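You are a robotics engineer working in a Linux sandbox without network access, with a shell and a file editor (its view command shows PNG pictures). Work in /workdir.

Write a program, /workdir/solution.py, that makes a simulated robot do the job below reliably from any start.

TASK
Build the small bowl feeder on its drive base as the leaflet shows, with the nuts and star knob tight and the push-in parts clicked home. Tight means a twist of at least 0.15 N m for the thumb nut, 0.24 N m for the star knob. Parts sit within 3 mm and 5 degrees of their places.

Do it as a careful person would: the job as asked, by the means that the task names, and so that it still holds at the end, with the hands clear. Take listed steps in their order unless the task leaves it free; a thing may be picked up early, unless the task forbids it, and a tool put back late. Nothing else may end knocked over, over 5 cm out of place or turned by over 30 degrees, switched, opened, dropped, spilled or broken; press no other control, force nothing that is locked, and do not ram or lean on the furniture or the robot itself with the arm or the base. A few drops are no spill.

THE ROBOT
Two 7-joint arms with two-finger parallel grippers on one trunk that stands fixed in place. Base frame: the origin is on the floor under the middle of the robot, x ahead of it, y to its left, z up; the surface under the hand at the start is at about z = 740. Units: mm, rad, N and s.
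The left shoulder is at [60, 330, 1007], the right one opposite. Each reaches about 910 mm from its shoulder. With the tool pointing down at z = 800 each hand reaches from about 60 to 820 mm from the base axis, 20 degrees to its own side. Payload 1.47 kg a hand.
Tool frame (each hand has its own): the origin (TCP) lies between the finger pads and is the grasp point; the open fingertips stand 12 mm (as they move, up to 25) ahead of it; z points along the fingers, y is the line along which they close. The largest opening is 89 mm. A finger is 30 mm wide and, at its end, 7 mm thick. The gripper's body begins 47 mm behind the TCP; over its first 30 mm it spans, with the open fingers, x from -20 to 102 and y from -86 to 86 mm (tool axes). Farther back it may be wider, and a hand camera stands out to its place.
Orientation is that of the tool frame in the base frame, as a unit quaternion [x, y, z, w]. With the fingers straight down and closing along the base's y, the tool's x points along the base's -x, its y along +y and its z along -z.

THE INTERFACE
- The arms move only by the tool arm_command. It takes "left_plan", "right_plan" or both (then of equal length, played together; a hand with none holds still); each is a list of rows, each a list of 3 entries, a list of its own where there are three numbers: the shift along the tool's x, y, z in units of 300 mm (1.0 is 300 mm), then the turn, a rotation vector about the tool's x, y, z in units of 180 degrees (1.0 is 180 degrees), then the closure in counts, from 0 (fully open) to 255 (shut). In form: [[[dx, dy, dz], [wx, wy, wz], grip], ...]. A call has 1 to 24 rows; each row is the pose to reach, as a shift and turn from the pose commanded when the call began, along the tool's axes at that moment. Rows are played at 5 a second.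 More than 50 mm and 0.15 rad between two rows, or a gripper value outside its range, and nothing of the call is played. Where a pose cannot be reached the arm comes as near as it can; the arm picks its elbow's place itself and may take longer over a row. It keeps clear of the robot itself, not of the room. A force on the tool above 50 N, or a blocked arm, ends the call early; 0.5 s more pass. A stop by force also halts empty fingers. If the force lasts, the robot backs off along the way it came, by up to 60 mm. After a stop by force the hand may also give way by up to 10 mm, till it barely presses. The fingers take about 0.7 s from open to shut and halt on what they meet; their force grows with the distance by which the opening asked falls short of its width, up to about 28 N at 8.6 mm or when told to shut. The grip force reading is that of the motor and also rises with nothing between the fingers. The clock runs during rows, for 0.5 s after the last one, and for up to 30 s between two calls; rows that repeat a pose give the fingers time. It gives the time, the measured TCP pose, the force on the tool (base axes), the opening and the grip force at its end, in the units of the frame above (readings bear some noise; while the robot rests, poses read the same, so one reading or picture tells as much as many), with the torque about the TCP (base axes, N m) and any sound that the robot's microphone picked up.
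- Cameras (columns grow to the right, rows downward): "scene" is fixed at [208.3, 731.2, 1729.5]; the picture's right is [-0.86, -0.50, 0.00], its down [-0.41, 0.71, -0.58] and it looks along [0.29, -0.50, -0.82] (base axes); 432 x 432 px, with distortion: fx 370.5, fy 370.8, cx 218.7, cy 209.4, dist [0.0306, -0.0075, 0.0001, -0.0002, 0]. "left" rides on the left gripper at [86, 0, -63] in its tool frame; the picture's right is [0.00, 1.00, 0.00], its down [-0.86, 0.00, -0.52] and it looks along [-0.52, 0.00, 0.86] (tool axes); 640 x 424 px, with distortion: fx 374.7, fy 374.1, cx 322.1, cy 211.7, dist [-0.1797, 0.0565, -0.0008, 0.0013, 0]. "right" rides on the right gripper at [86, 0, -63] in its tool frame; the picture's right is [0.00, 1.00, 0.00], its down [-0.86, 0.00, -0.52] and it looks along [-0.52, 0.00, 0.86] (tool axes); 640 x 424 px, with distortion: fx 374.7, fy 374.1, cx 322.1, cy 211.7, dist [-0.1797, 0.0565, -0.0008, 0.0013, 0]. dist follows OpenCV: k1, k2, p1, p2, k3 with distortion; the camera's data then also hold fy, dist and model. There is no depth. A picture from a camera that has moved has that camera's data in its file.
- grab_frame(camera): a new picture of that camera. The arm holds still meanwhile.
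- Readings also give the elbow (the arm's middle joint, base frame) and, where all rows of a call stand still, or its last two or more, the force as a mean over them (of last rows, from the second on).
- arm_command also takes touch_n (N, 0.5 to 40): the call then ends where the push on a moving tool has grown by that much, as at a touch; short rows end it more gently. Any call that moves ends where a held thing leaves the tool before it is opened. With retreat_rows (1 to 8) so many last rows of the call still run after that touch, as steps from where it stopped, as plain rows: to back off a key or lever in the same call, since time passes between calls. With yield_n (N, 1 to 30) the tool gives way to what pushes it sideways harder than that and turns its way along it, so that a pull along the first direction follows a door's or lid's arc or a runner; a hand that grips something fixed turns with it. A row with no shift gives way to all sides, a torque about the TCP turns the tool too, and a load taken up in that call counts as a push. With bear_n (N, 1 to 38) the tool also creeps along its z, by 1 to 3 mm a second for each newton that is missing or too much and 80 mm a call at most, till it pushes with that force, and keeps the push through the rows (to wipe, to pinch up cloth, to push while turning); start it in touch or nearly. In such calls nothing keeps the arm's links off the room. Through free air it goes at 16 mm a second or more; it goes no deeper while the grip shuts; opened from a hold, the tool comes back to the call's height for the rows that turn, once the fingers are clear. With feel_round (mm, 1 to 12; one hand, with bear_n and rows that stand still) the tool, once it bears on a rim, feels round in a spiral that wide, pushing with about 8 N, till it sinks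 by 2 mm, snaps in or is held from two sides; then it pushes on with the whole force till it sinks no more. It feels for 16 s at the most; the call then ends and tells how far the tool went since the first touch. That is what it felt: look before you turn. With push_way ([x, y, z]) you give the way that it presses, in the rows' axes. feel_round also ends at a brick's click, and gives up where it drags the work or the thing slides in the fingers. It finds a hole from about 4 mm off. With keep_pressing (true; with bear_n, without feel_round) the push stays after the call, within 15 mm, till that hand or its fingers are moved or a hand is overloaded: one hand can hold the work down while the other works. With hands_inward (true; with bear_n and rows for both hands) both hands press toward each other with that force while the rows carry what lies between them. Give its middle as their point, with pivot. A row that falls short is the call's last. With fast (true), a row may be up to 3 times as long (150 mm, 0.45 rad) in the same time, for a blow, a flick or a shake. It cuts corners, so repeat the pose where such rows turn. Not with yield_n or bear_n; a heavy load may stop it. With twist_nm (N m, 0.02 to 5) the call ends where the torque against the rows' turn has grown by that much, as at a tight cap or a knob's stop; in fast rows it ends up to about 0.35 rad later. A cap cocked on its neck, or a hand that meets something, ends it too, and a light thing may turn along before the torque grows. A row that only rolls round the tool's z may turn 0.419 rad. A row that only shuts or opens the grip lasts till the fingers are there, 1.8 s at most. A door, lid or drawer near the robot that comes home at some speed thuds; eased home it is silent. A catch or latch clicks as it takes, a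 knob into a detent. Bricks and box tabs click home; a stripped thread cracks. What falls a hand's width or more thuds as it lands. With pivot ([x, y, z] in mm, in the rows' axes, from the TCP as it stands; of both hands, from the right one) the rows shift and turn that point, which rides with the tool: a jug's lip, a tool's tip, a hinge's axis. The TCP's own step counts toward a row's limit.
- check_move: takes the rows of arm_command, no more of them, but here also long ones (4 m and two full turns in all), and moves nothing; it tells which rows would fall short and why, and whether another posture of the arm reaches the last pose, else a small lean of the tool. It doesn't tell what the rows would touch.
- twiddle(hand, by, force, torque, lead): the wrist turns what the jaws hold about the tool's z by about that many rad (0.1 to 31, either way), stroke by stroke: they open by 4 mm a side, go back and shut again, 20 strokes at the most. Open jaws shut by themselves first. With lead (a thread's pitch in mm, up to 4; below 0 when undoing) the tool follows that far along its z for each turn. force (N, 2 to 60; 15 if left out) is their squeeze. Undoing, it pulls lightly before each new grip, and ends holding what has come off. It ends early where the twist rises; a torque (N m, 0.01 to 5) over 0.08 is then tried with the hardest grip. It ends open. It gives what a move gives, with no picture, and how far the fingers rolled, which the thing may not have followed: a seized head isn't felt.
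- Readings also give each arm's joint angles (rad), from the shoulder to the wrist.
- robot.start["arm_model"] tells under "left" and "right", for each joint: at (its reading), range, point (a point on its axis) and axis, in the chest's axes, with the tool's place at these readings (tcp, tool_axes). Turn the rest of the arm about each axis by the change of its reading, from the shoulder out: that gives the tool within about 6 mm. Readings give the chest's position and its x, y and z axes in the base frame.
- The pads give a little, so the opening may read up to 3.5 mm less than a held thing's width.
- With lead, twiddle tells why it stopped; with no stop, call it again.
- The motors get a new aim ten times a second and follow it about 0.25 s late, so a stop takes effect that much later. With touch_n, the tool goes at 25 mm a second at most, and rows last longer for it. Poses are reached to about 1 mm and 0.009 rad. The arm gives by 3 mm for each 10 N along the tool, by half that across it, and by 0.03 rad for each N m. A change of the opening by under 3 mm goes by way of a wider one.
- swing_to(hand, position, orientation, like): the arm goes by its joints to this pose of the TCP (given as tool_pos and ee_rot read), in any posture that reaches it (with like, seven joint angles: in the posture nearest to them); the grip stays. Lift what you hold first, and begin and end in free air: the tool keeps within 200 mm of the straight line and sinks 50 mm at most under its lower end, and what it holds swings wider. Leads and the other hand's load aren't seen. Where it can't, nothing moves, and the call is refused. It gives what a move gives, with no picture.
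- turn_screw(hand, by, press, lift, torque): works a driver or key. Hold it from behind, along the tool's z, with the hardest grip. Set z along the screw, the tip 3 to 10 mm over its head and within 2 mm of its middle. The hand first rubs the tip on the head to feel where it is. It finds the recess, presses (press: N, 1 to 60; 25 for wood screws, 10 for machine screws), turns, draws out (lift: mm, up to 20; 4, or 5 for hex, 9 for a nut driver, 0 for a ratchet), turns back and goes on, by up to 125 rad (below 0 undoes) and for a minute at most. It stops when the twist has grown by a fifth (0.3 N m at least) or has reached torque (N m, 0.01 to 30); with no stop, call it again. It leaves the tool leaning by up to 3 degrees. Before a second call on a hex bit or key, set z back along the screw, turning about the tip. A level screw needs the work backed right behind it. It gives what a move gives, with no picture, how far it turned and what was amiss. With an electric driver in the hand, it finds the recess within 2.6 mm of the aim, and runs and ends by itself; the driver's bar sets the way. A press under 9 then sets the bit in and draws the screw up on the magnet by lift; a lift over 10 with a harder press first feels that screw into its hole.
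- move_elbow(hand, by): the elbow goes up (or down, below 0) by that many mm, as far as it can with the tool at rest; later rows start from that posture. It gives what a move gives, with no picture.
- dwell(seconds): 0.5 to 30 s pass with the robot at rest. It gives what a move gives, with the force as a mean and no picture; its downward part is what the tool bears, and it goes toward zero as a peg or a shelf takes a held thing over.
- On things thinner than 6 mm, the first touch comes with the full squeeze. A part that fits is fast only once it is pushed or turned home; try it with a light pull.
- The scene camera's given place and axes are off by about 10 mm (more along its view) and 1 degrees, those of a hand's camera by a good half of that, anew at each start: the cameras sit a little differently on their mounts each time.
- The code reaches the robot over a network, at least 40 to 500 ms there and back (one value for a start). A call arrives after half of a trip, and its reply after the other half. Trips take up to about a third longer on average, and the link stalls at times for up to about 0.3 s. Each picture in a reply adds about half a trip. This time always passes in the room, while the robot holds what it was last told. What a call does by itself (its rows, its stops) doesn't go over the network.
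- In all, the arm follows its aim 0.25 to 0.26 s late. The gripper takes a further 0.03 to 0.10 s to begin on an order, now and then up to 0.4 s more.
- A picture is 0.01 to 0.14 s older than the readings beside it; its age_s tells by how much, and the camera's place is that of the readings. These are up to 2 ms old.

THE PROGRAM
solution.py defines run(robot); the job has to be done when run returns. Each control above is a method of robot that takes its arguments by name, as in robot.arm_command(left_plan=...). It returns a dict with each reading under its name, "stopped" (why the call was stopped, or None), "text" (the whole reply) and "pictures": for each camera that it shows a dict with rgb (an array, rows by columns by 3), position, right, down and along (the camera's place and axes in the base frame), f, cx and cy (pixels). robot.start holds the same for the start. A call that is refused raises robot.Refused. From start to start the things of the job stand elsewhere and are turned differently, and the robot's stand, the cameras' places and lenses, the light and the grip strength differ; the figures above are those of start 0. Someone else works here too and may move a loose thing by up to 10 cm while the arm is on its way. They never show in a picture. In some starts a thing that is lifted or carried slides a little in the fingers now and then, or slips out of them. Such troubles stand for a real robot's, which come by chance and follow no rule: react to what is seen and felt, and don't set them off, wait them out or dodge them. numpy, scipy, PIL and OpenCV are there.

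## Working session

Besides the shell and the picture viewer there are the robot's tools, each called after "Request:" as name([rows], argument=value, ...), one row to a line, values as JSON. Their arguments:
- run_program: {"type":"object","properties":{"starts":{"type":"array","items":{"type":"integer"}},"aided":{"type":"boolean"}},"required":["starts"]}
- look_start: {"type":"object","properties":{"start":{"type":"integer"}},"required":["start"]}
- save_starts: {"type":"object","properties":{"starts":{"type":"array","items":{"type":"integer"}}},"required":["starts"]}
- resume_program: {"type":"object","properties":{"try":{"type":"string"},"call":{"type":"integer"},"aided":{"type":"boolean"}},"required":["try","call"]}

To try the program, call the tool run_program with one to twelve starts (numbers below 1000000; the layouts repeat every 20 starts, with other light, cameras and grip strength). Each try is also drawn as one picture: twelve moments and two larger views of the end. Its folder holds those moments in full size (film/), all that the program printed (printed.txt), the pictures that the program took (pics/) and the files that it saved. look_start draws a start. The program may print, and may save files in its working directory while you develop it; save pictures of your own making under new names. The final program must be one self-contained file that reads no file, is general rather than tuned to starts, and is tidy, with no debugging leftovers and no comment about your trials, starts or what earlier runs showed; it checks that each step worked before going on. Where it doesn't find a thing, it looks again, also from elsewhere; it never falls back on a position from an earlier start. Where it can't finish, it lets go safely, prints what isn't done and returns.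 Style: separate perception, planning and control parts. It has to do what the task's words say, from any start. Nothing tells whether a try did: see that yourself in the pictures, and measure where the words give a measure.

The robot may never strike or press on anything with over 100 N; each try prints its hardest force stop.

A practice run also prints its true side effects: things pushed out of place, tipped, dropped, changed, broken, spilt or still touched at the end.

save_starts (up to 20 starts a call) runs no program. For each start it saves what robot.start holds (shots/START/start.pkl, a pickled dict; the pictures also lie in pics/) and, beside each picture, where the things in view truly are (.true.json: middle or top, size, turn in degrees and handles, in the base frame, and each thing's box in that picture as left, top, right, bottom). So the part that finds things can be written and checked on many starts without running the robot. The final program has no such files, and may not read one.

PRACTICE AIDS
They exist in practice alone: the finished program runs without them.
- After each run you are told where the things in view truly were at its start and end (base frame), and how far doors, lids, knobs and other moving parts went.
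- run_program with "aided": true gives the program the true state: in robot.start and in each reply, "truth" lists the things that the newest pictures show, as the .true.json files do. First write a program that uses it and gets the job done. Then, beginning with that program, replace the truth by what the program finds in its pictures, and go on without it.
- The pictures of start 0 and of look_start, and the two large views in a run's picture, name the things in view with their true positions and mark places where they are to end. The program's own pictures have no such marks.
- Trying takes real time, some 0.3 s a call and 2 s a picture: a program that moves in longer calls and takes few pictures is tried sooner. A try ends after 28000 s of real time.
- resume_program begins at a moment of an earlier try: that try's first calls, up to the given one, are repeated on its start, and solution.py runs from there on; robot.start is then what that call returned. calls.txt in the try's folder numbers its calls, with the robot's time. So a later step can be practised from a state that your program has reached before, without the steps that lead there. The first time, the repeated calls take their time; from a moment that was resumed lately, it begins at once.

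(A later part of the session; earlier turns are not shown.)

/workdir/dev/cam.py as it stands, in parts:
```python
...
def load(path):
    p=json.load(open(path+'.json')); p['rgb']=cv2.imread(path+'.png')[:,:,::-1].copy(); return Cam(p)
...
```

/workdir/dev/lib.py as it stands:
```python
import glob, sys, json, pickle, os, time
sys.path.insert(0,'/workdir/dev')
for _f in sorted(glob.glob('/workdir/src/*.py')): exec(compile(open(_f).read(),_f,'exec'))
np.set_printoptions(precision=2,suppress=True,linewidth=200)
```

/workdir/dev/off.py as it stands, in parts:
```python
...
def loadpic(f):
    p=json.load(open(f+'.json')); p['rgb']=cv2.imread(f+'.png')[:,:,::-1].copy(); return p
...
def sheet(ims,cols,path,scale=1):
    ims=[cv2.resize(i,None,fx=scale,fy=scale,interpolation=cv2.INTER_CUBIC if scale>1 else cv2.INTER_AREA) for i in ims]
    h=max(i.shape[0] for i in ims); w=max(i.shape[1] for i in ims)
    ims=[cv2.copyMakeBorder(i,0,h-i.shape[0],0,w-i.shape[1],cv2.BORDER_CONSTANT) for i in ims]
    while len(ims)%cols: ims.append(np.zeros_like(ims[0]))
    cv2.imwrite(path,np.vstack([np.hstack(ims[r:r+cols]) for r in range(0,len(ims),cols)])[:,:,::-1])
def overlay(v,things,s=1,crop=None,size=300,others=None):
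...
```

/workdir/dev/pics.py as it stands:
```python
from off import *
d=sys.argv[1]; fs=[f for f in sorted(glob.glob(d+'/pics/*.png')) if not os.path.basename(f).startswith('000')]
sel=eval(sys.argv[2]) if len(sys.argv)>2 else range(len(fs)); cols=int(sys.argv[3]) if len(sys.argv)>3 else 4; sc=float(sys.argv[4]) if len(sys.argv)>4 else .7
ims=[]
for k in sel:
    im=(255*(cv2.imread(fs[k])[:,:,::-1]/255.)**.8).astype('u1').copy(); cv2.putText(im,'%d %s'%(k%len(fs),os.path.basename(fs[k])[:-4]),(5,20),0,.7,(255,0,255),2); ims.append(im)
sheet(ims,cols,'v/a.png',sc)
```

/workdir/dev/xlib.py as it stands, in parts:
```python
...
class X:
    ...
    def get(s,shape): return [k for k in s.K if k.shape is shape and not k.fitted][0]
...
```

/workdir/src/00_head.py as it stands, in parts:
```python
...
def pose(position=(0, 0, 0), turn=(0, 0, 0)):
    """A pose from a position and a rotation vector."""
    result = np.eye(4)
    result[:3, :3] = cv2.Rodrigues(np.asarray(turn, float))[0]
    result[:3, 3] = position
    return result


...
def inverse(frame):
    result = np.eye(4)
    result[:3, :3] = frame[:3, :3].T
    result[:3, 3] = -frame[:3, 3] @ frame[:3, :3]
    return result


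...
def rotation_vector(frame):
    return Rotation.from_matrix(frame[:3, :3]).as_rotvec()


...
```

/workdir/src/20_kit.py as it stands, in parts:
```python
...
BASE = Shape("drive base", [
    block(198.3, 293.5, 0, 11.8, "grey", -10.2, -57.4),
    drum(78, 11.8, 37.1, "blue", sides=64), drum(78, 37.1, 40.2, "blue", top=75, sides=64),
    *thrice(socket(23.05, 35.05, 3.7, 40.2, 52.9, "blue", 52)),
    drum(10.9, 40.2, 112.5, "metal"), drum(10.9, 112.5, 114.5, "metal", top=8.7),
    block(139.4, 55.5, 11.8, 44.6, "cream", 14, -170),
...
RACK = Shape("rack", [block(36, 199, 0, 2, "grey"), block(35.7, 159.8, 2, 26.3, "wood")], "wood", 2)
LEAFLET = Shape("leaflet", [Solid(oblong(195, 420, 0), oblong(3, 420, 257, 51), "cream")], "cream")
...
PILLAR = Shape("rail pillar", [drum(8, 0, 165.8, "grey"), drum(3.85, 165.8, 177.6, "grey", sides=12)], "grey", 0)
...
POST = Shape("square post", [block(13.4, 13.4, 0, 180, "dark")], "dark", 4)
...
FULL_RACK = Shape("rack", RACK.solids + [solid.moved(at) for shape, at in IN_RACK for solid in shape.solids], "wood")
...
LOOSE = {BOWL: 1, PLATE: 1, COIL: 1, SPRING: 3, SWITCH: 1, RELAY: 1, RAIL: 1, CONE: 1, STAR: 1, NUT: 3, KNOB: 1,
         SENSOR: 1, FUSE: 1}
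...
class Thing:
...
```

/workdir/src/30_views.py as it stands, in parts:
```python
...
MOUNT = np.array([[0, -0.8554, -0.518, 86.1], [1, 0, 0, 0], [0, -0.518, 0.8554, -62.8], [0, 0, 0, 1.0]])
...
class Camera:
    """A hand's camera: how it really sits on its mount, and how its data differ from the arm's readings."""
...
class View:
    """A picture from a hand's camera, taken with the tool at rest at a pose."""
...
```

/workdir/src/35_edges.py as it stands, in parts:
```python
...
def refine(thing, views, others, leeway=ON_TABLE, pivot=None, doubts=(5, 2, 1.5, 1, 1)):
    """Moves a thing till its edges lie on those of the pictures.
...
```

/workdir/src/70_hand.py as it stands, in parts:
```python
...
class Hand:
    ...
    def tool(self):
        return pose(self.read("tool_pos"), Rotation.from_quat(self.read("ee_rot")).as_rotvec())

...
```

Request:
resume_program(try="013_start1", call=372, aided=true)

```text
start 1: the program ran to its end; ended at 1305 s after 140 calls; force stops 0; side effects: none; picture: runs/014_start1/film.png
truly, at the start (base frame, mm): magnet coil middle [529.0, 157.0, 768.0], turned -7.0 degrees; leaf spring pack middle [666.0, 134.0, 788.0], turned -88.0 degrees; leaf spring pack middle [436.0, -63.0, 788.0], turned -95.0 degrees; leaf spring pack middle [411.0, 118.0, 788.0], turned 61.0 degrees; armature plate middle [405.0, 349.0, 773.0], turned -73.0 degrees; feeder bowl middle [610.0, 300.0, 767.0], turned 76.0 degrees; centre cone middle [767.0, -299.0, 746.0], turned 44.0 degrees; feed rail middle [386.0, -188.0, 748.0], turned 55.0 degrees; square post middle [665.0, -420.0, 834.0], turned -90.0 degrees; level switch middle [804.0, -399.0, 762.0], turned -173.0 degrees; thumb nut middle [564.0, -216.0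, 747.0], turned 134.0 degrees; thumb nut middle [548.0, -352.0, 747.0], turned 33.0 degrees; thumb nut middle [700.0, -137.0, 747.0], turned 154.0 degrees; star knob middle [491.0, -346.0, 755.0], turned 162.0 degrees; rail pillar middle [665.0, -300.0, 833.0], turned -90.0 degrees; rail pillar middle [665.0, -360.0, 833.0], turned -90.0 degrees
truly, at the end (base frame, mm): magnet coil middle [581.0, 5.0, 808.0], turned -30.0 degrees; leaf spring pack middle [632.0, 5.0, 828.0], turned -91.0 degrees; armature plate middle [589.0, 9.0, 889.0], turned -89.0 degrees; centre cone middle [580.0, 6.0, 903.0], turned 91.0 degrees; feed rail middle [498.0, -115.0, 920.0], turned -87.0 degrees; square post middle [615.0, -100.0, 842.0], turned 0.0 degrees; level switch middle [836.0, -454.0, 762.0], turned -165.0 degrees; thumb nut middle [632.0, -2.0, 871.0], turned 126.0 degrees; star knob middle [579.0, 5.0, 924.0], turned -68.0 degrees; rail pillar middle [512.0, -182.0, 760.0], turned 175.0 degrees; plug-in relay middle [638.0, -165.0, 804.0], turned 90.0 degrees; fuse carrier middle [594.0, -165.0, 800.0], turned 170.0 degrees; speed knob middle [548.0, -165.0, 795.0], turned 36.0 degrees
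.32]
 seen [-0.59 -0.42] 0.66
 err [ 1.07 -1.    0.01] [-0.13  0.   -0.29]
 shut t=1172 [ 385.4 -188.8  765.6] F [-0.14, 0.06, 0.7] w 38.2 
 lifted t=1173 [ 389.9 -192.6  778.8] F [-1.1, -0.4, -4.4] w 38.2 
 over t=1191 [ 0.2 -1.3 16.1] F [-0.6, 0.2, -4.3] w 38.2 
 touch t=1194 [ 1.  -0.1 -1. ] F [-0.8, -0.4, -2.3] w 38.2 
 push 10 t=1196 [ 0.9  0.  -1.3] F [-1.2, -0.8, -2.2] w 38.2 {'stopped': 'touch'}
 open t=1197 [ 496.6 -114.6  942.6] F [0.23, -0.34, -0.66] w 47.6 
 placed [-0.44  1.1  -4.61] [-5.23  7.61  2.22] 0.72
   truth {'centre': [497.0, -115.0, 920.0], 'yaw': -88.0, 'tilt': 11, 'foot_top_z': [901.0, 940.0]}
rail sensor gaps [30.    8.04]
 seen [-0.35  0.07] 0.61
 err [-2.05  0.34 -1.2 ] [ 0.55  0.44 -0.3 ]
 shut t=1211 [ 442.5 -464.8  777.2] F [0.0, -0.07, 0.16] w 11.7 
 lifted t=1212 [ 442.6 -465.8  780.5] F [0.1, 0.5, -0.6] w 11.7 
 over t=1225 [ 0.2  0.  12.3] F [0.1, 0.2, -1.6] w 11.7 
 touch t=1227 [1.6 0.2 3.1] F [0.2, -0.5, 0.9] w 11.7 {'stopped': 'touch'}
 push 10 t=1229 [2.4 0.3 2.9] F [0.8, -0.9, 1.3] w 11.7 {'stopped': 'touch'}
 open t=1230 [ 487.8 -113.7  965.5] F [0.12, 0.03, 0.13] w 20.9 
 placed [-1.62 -4.2   4.19] [ 1.65 -1.    6.17] 0.66
   truth None
square post gaps [30.   10.77]
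 seen [0.58 0.09] 0.74
 err [-0.75  0.13 -0.25] [ 0.25  0.33 -0.45]
 shut t=1244 [ 665.7 -419.6  919.3] F [0.37, 0.16, 0.95] w 13.8 
 lifted t=1246 [ 665.  -420.1  784.6] F [1.2, -0.1, -0.7] w 13.8 
 over t=1256 [-1.  -0.7 35.7] F [-0.1, 0.1, -1.0] w 13.8 
 touch t=1260 [-0.6  1.  -0.1] F [0.2, -0.1, 0.1] w 13.8 {'stopped': 'touch'}
 push 10 t=1262 [ 0.4  1.3 -0.4] F [-1.0, -0.3, 10.4] w 13.8 
 open t=1264 [616.1 -99.2 926.9] F [-0.46, 0.19, 0.49] w 23.3 
 placed [ 2.32 -0.29 -3.57] [-0.22 -1.47  0.88] 0.74
   truth {'centre': [615.0, -100.0, 842.0], 'yaw': 0.0, 'tilt': 0, 'foot_top_z': [752.0, 932.0]}
level switch gaps [30.   10.25]
 seen [-0.37  3.12] 0.01
 err [-0.01  0.71  2.36] [-1.01  0.21  0.76]
 shut t=1277 [ 773.1 -399.1  782.3] F [0.08, -0.06, -0.05] w 0.0 
 lifted t=1279 [ 777.5 -398.6  780.1] F [0.2, 0.3, 1.0] w 0.0 
 over t=1292 [-0.2 -1.2 34.9] F [0.2, 0.0, 0.2] w 0.0 
 touch t=1295 [ 0.3 -0.2 14.7] F [-0.4, 0.4, 0.3] w 0.0 {'stopped': 'touch'}
 push 10 t=1297 [ 1.1 -0.6 14.7] F [0.6, 0.0, 0.4] w 0.0 {'stopped': 'touch'}
 open t=1298 [ 614.8 -104.4  956.8] F [0.09, -0.07, 0.27] w 37.9 
 placed [ 2.14 -4.12 19.72] [-0.18 -0.68  3.46] 0.20
   truth {'centre': [836.0, -454.0, 762.0], 'yaw': -165.0, 'tilt': 0, 'foot_top_z': [740.0, 784.0]}
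```

View /workdir/v/a.png

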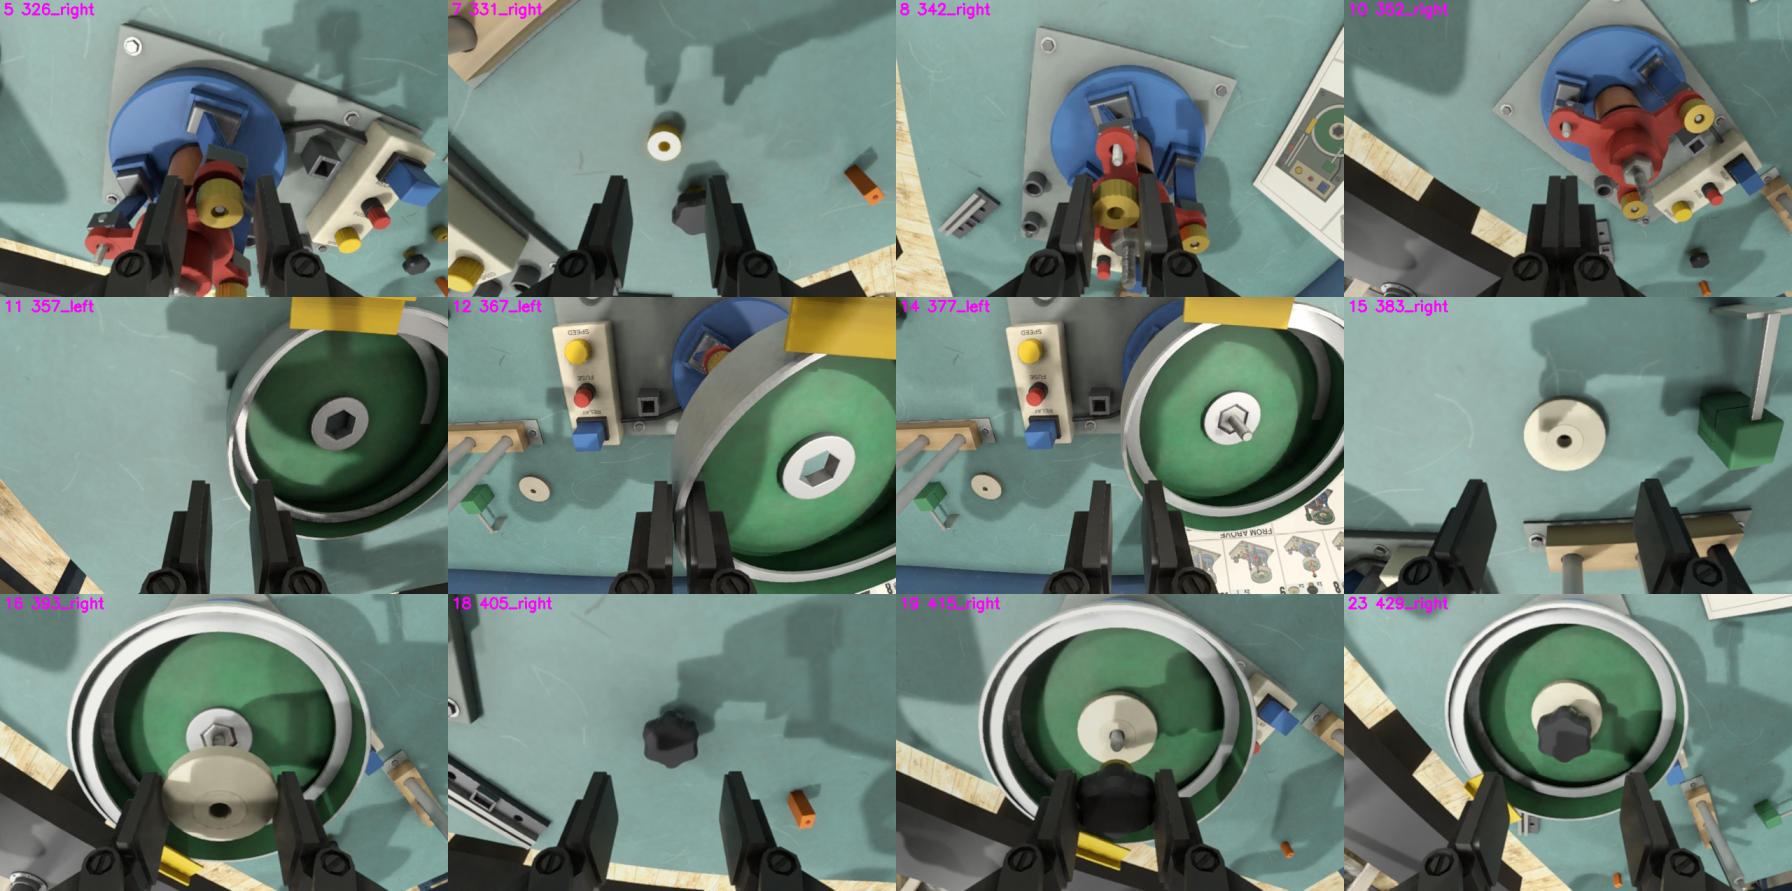

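```bash
cd /workdir && head -26 runs/014_start1/printed.txt | cut -c1-200; python dev/pics.py runs/014_start1 '[0,1,2,4,5,6,8,9,12,13,17,20]' 4 .7; tail -3 runs/013_start1/calls.txt; sed -n 368,374p runs/014_start1/calls.txt
```

```text
rail pillar gaps [14.15 13.17]
 seen [0.73 0.06] 0.46
 err [-0.7  -0.74 -0.59] [-0.2  -0.04 -0.19]
 shut t=1100 [ 665.3 -299.5  904.6] F [-0.14, 0.28, -0.07] w 16.0 
 lifted t=1101 [ 665.2 -300.   784.6] F [-0.3, 0.6, -1.7] w 16.0 
 over t=1109 [ 0.  -0.1 23.7] F [0.3, 0.4, -0.6] w 16.0 
 touch t=1112 [ 0.8 -0.7  0.4] F [2.6, 0.6, -2.2] w 16.0 {'stopped': 'touch', 'heard': 'snap'}
 push 10 t=1114 [ 1.3 -0.5  0.4] F [0.7, -0.7, 0.4] w 16.0 {'stopped': 'touch'}
 open t=1115 [488.5 -79.5 912.8] F [0.04, -0.01, 0.07] w 26.1 
 placed [-0.17  0.21 -0.12] [ 0.06  0.12 -0.17] 0.53
   truth {'centre': [489.0, -80.0, 841.0], 'yaw': -45.0, 'tilt': 0, 'foot_top_z': [752.0, 930.0]}
rail pillar gaps [19.83 25.54]
 seen [ 0.71 -0.46] 0.61
 err [ 0.97 -2.02 -0.09] [ 0.67 -0.62 -0.79]
 shut t=1139 [ 666.2 -360.7  904. ] F [0.1, -0.16, -0.04] w 16.0 
 lifted t=1141 [ 662.7 -360.4  783.9] F [-0.6, 0.1, -1.4] w 16.0 
 over t=1151 [-1.4  0.2 23.8] F [0.3, 0.3, 0.3] w 0.0 
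 touch t=1154 [ 0.7 -0.1 -2.8] F [0.4, -0.9, -0.3] w 0.0 
 push 10 t=1156 [-0.   0.2 -7.9] F [-0.6, 0.5, 0.1] w 0.0 
 open t=1157 [ 487.8 -147.5  904.1] F [-0.19, 0.21, 0.01] w 25.9 
 placed [-0.15 -0.36 -6.97] [-0.81  0.   -0.4 ] 0.20
   truth {'centre': [512.0, -182.0, 760.0], 'yaw': 175.0, 'tilt': 90, 'foot_top_z': [750.0, 769.0]}
feed rail gaps [25.48 18.32]
 seen [-0.59 -0.42] 0.66
 err [ 1.07 -1.    0.01] [-0.13  0.   -0.29]
 shut t=1172 [ 385.4 -188.8  765.6] F [-0.14, 0.06, 0.7] w 38.2 
370 1071.4 s grab_frame
371 1072.9 s arm_command
372 1073.1 s grab_frame
368 1033.4 s grab_frame
369 1080.3 s twiddle
370 1080.5 s grab_frame
371 1082.0 s arm_command
372 1082.2 s grab_frame
373 1092.4 s swing_to
374 1093.5 s arm_command
```

View /workdir/v/a.png

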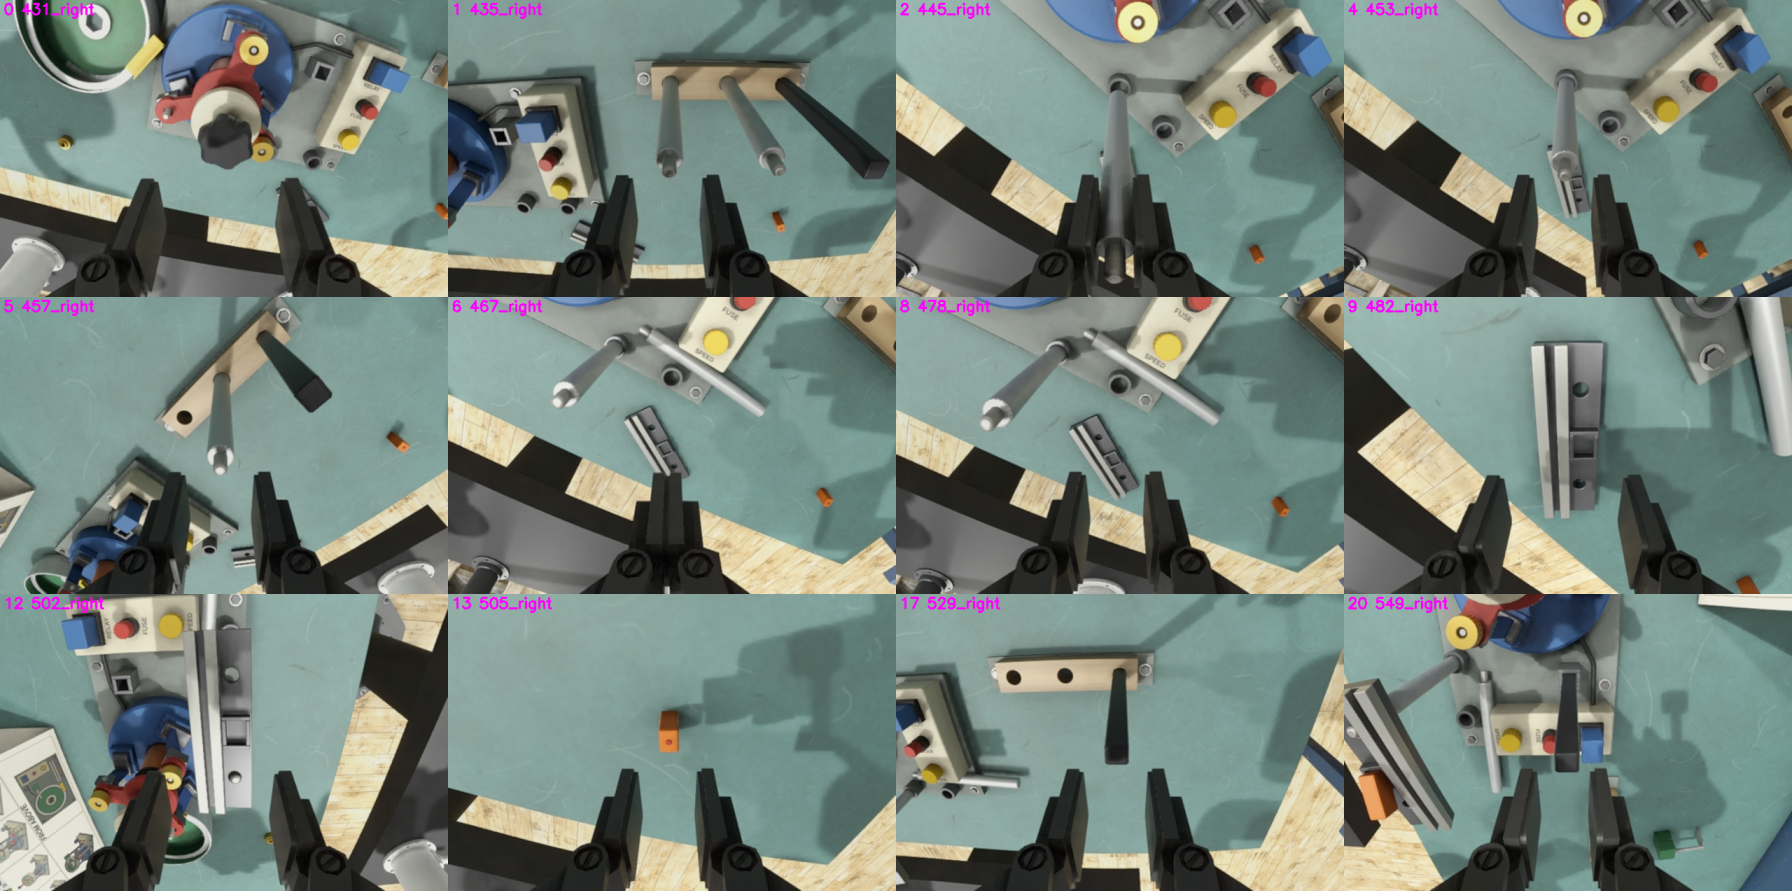

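```bash
cd /workdir && sed -n 388,412p runs/014_start1/calls.txt | tr '\n' ';'; python - <<'E'
import json
for l in json.load(open('/workdir/runs/014_start1/log.json'))[3:6]: print({k:v for k,v in l.items() if not k.startswith(('left','chest','load'))})
E
```

```text
388 1111.8 s arm_command;389 1113.7 s arm_command;390 1114.9 s arm_command;391 1116.4 s arm_command;392 1116.6 s grab_frame;393 1117.0 s grab_frame;394 1129.6 s arm_command;395 1131.6 s swing_to;396 1133.0 s arm_command;397 1133.2 s grab_frame;398 1134.9 s arm_command;399 1136.0 s arm_command;400 1137.2 s arm_command;401 1138.3 s arm_command;402 1139.4 s arm_command;403 1140.9 s arm_command;404 1143.1 s arm_command;405 1145.0 s swing_to;406 1145.9 s arm_command;407 1146.2 s grab_frame;408 1147.6 s arm_command;409 1148.8 s arm_command;410 1149.9 s arm_command;411 1151.0 s arm_command;412 1154.2 s arm_command;{'tag': 'hover rail pillar', 'hand': 'right', 'truth': None, 'stopped': None, 't': 1133.0, 'right_tool_pos': [664.2, -358.9, 964.2], 'right_ee_rot': [0.924, -0.382, -0.002, 0.003], 'right_ft_force': [-0.8, -0.3, -0.6], 'right_ft_torque': [-0.04, -0.01, 0.01], 'right_gripper_width': 29.8, 'right_grip_force': 0.2, 'right_joint angles': [-0.037, 0.476, -0.012, 1.408, 0.002, 1.264, 0.735], 'right_elbow': [242.0, -338.9, 1246.6], "right joints allow a turn about the tool's z of": [2.443, -4.014]}
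{'tag': 'held', 'hand': 'right', 'truth': None, 'stopped': 'stopped in row 1 (right hand): the held thing left the tool; the commanded pose is now the measured one', 't': 1145.9, 'right_tool_pos': [489.1, -148.2, 988.2], 'right_ee_rot': [0.965, 0.261, 0.0, 0.001], 'right_ft_force': [1.1, -1.2, -1.3], 'right_ft_torque': [-0.01, 0.02, 0.01], 'right_gripper_width': 0.0, 'right_grip_force': 22.3, 'right_joint angles': [0.314, -0.028, 0.087, 2.011, 0.0, 1.157, -0.129], 'right_elbow': [99.9, -310.9, 1298.0], "right joints allow a turn about the tool's z of": [3.142, -2.793], 'stopped in row 1 (right hand)': 'the held thing left the tool; the commanded pose is now the measured one'}
{'tag': 'placed rail pillar', 'hand': 'right', 'truth': None, 'stopped': None, 't': 1158.5, 'right_tool_pos': [488.7, -147.8, 964.4], 'right_ee_rot': [0.966, 0.257, 0.005, 0.003], 'right_ft_force': [-0.4, -0.3, -0.6], 'right_ft_torque': [-0.03, 0.01, 0.0], 'right_gripper_width': 25.9, 'right_grip_force': 0.1, 'right_joint angles': [0.311, -0.014, 0.094, 2.066, -0.009, 1.082, -0.11], 'right_elbow': [105.1, -312.7, 1298.0], "right joints allow a turn about the tool's z of": [3.142, -2.793]}
```

View /workdir/runs/014_start1/film.png

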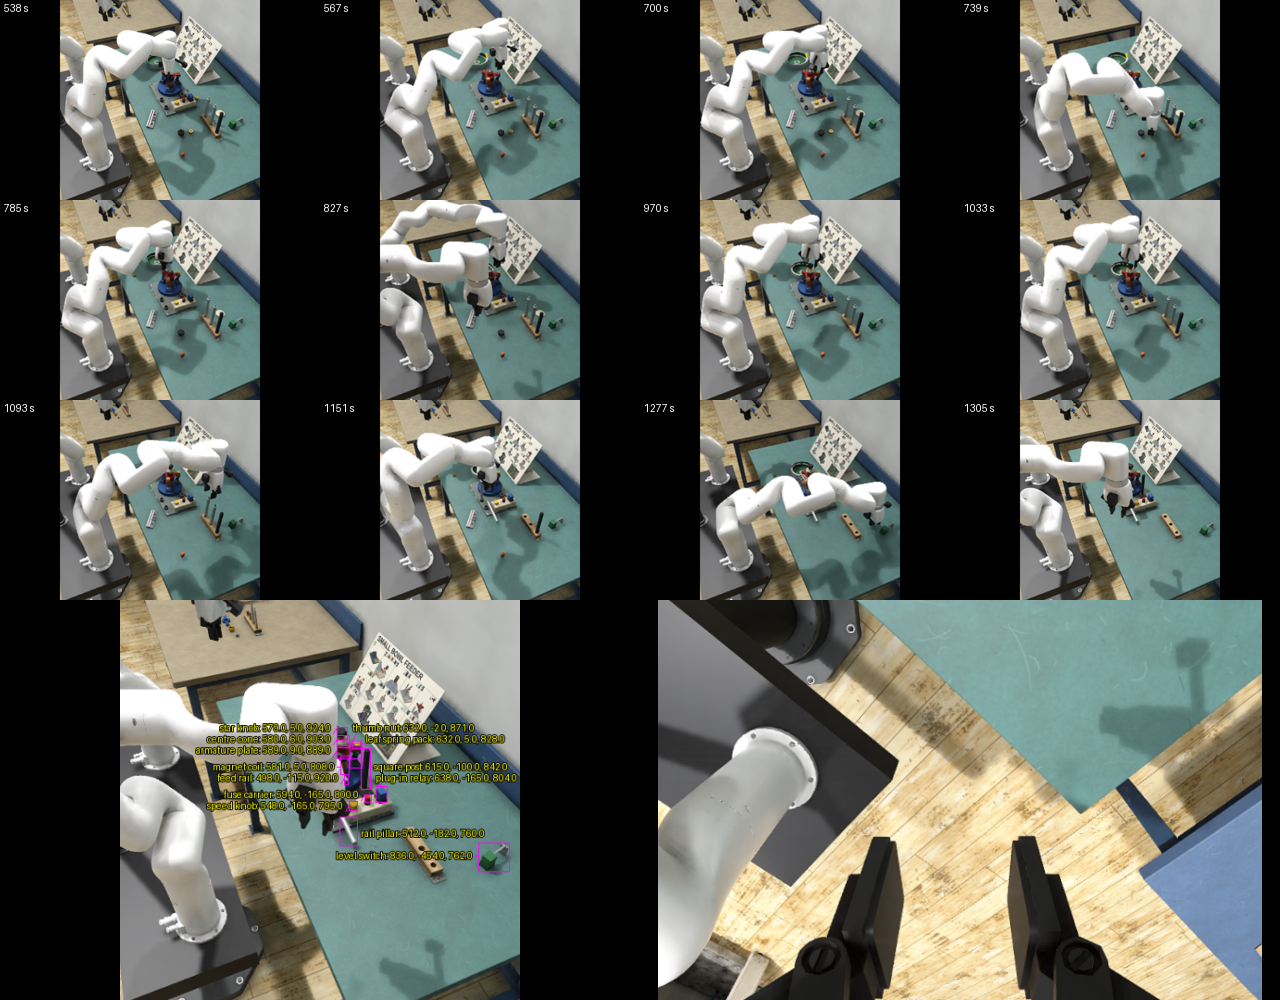

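```bash
cd /workdir && paste <(sed -n 296,326p runs/013_start1/calls.txt) <(sed -n 296,326p runs/014_start1/calls.txt) | awk '{print $1,$2,$4,$6}' | tr '\n' ';'; echo; for i in 100 200 250 280; do sed -n ${i}p runs/013_start1/calls.txt; sed -n ${i}p runs/014_start1/calls.txt; done; ls runs/014_start1/film
```

```text
296 787.3 twiddle 784.8;297 787.5 grab_frame 784.9;298 789.0 arm_command 786.3;299 789.2 grab_frame 786.6;300 791.8 swing_to 789.2;301 792.9 arm_command 790.4;302 795.1 swing_to 792.8;303 796.3 arm_command 793.9;304 796.5 grab_frame 794.1;305 798.4 arm_command 796.1;306 799.6 arm_command 797.2;307 800.7 arm_command 798.3;308 801.8 arm_command 799.4;309 803.1 arm_command 800.8;310 804.5 arm_command 802.2;311 809.5 arm_command 807.0;312 813.0 swing_to 810.1;313 814.2 arm_command 811.2;314 814.5 grab_frame 811.4;315 815.7 arm_command 812.7;316 816.9 arm_command 813.8;317 818.0 arm_command 815.0;318 819.1 arm_command 816.1;319 822.5 arm_command 820.4;320 825.4 arm_command 824.4;321 826.5 arm_command 825.5;322 828.0 arm_command 827.0;323 828.3 grab_frame 827.2;324 828.9 grab_frame 827.9;325 832.4 swing_to 831.1;326 834.3 arm_command 833.0;
100 177.9 s arm_command
100 177.9 s arm_command
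200 322.4 s arm_command
200 322.4 s arm_command
250 538.1 s grab_frame
250 538.1 s grab_frame
280 739.3 s grab_frame
280 737.0 s grab_frame
00_538s.png
01_567s.png
02_700s.png
03_739s.png
04_785s.png
05_827s.png
06_970s.png
07_1033s.png
08_1093s.png
09_1151s.png
10_1277s.png
11_1305s.png
```

```bash
cd /workdir && cat > dev/xl.py <<'E'
from off import *
SH={s.name:s for s in [BASE,LEAFLET,RACK,FULL_RACK,PILLAR,POST,*LOOSE]}
def xload(d,scene,skip=None):
    offs,K=pickle.load(open(scene+'/scene.pkl','rb'))
    log=json.load(open(d+'/log.json'))
    fs=[f[:-4] for f in sorted(glob.glob(d+'/pics/*.png')) if not os.path.basename(f).startswith('000')]
    cams={'left':Camera(),'right':Camera()}; V=[]; P=[loadpic(f) for f in fs]; k=0
    for k_ in cams: cams[k_].offset=offs[k_]
    for l in log:
        h=l['hand']; T=pose(l[h+'_tool_pos'],Rotation.from_quat(l[h+'_ee_rot']).as_rotvec())
        while k<len(P) and np.linalg.norm((T@MOUNT)[:3,3]-P[k]['position'])>4: k+=1
        if k==len(P): break
        v=View(P[k],cams[h],T,l[h+'_gripper_width']); k+=1; v.tag=l['tag']; v.hand=h; v.log=l; V.append(v)
    for v in V:
        v.load=v.log.get('load') and Thing(SH[v.log['load'][0]],v.tool@np.array(v.log['load'][1]))
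    return V,[Thing(SH[n],p) for n,p in K]
E
cat > dev/t.py <<'E'
from xl import *
ims=[]
for r in ('008','010','011','013','014'):
    V,K=xload('runs/%s_start1'%r,'runs/006_start1')
    for v in V:
        if v.load and v.tag.startswith('held') and v.log[v.hand+'_gripper_width']>1 and (r!='008' or abs(v.log[v.hand+'_ft_force'][2])<4.5):
            out=[]
            for lee in ([0,0,5,0,0,0],[3,.3,3,.01,.1,.01]):
                f=refine(v.load,[v],[],np.array(lee,float),v.tool@pose((0,0,15)),(8,4,2,1.5,1,1)); d=inverse(v.tool@pose((0,0,15)))@f.pose@inverse(v.load.pose)@v.tool@pose((0,0,15))
                out+=[d[:3,3].round(1),np.degrees(rotation_vector(d)).round(1) if lee[0] else '','%.2f'%f.score]
            print(r,'%-15s'%v.load.shape.name,*out); ims.append(overlay(v,[v.load],crop=v.load,size=300))
sheet(ims,7,'v/a.png')
E
python dev/t.py
```

```text
008 speed knob      [-0.  -0.   0.4]  0.31 [-2.8 -0.2  3. ] [ 0.1 -1.9 -0. ] 0.43
008 fuse            [ 0.  -0.   0.6]  0.36 [-1.7 -0.2  2.2] [-0.  -0.2  0. ] 0.46
008 relay           [ 0. -0.  0.]  0.28 [-3.2  0.   2.4] [0.  6.3 0.1] 0.43
008 magnet coil     [-0.   0.  -0.9]  0.28 [-0.4  0.4 -0.5] [-0.2  0.  -0.2] 0.40
010 spring pack     [ 0. -0. -0.]  0.45 [-0.4 -0.   0.4] [ 0.1 -0.2 -0.3] 0.49
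010 spring pack     [ 0.   0.  -0.3]  0.44 [-0.1  0.2  0.3] [-0.2 -0.6 -0.1] 0.57
010 spring pack     [-0.   0.  -0.2]  0.46 [-0.7  0.   0.5] [0.4 0.2 0.4] 0.53
010 armature plate  [ 0.   0.  -0.2]  0.37 [-0.6  0.  -0. ] [-0.2  0.9  0.4] 0.40
011 thumb nut       [-0.  -0.  -0.2]  0.40 [-0.  -0.  -0.2] [ 0.  -0.4 -0. ] 0.41
013 thumb nut       [ 0.  -0.  -0.5]  0.48 [-1.1 -0.2  0.7] [-0.1 -1.4  0. ] 0.52
013 thumb nut       [-0.  -0.  -0.7]  0.50 [-0.4 -0.1 -0.3] [-0.1 -0.3 -0. ] 0.51
013 feeder bowl     [-0.  -0.   4.4]  0.24 [ 1.1 -1.   3.4] [ 1.9 -0.1  1.3] 0.53
013 centre cone     [-0. -0. -0.]  0.49 [ 0.2 -0.3 -0.1] [-0.  -0.7 -0.1] 0.63
013 star knob       [-0.  -0.  -0.5]  0.17 [-0.4 -0.3  0. ] [0.1 0.5 0. ] 0.19
014 rail pillar     [ 0.   0.  -0.6]  0.20 [-0.8 -1.2  0.1] [-0.1 -0.   0. ] 0.42
```

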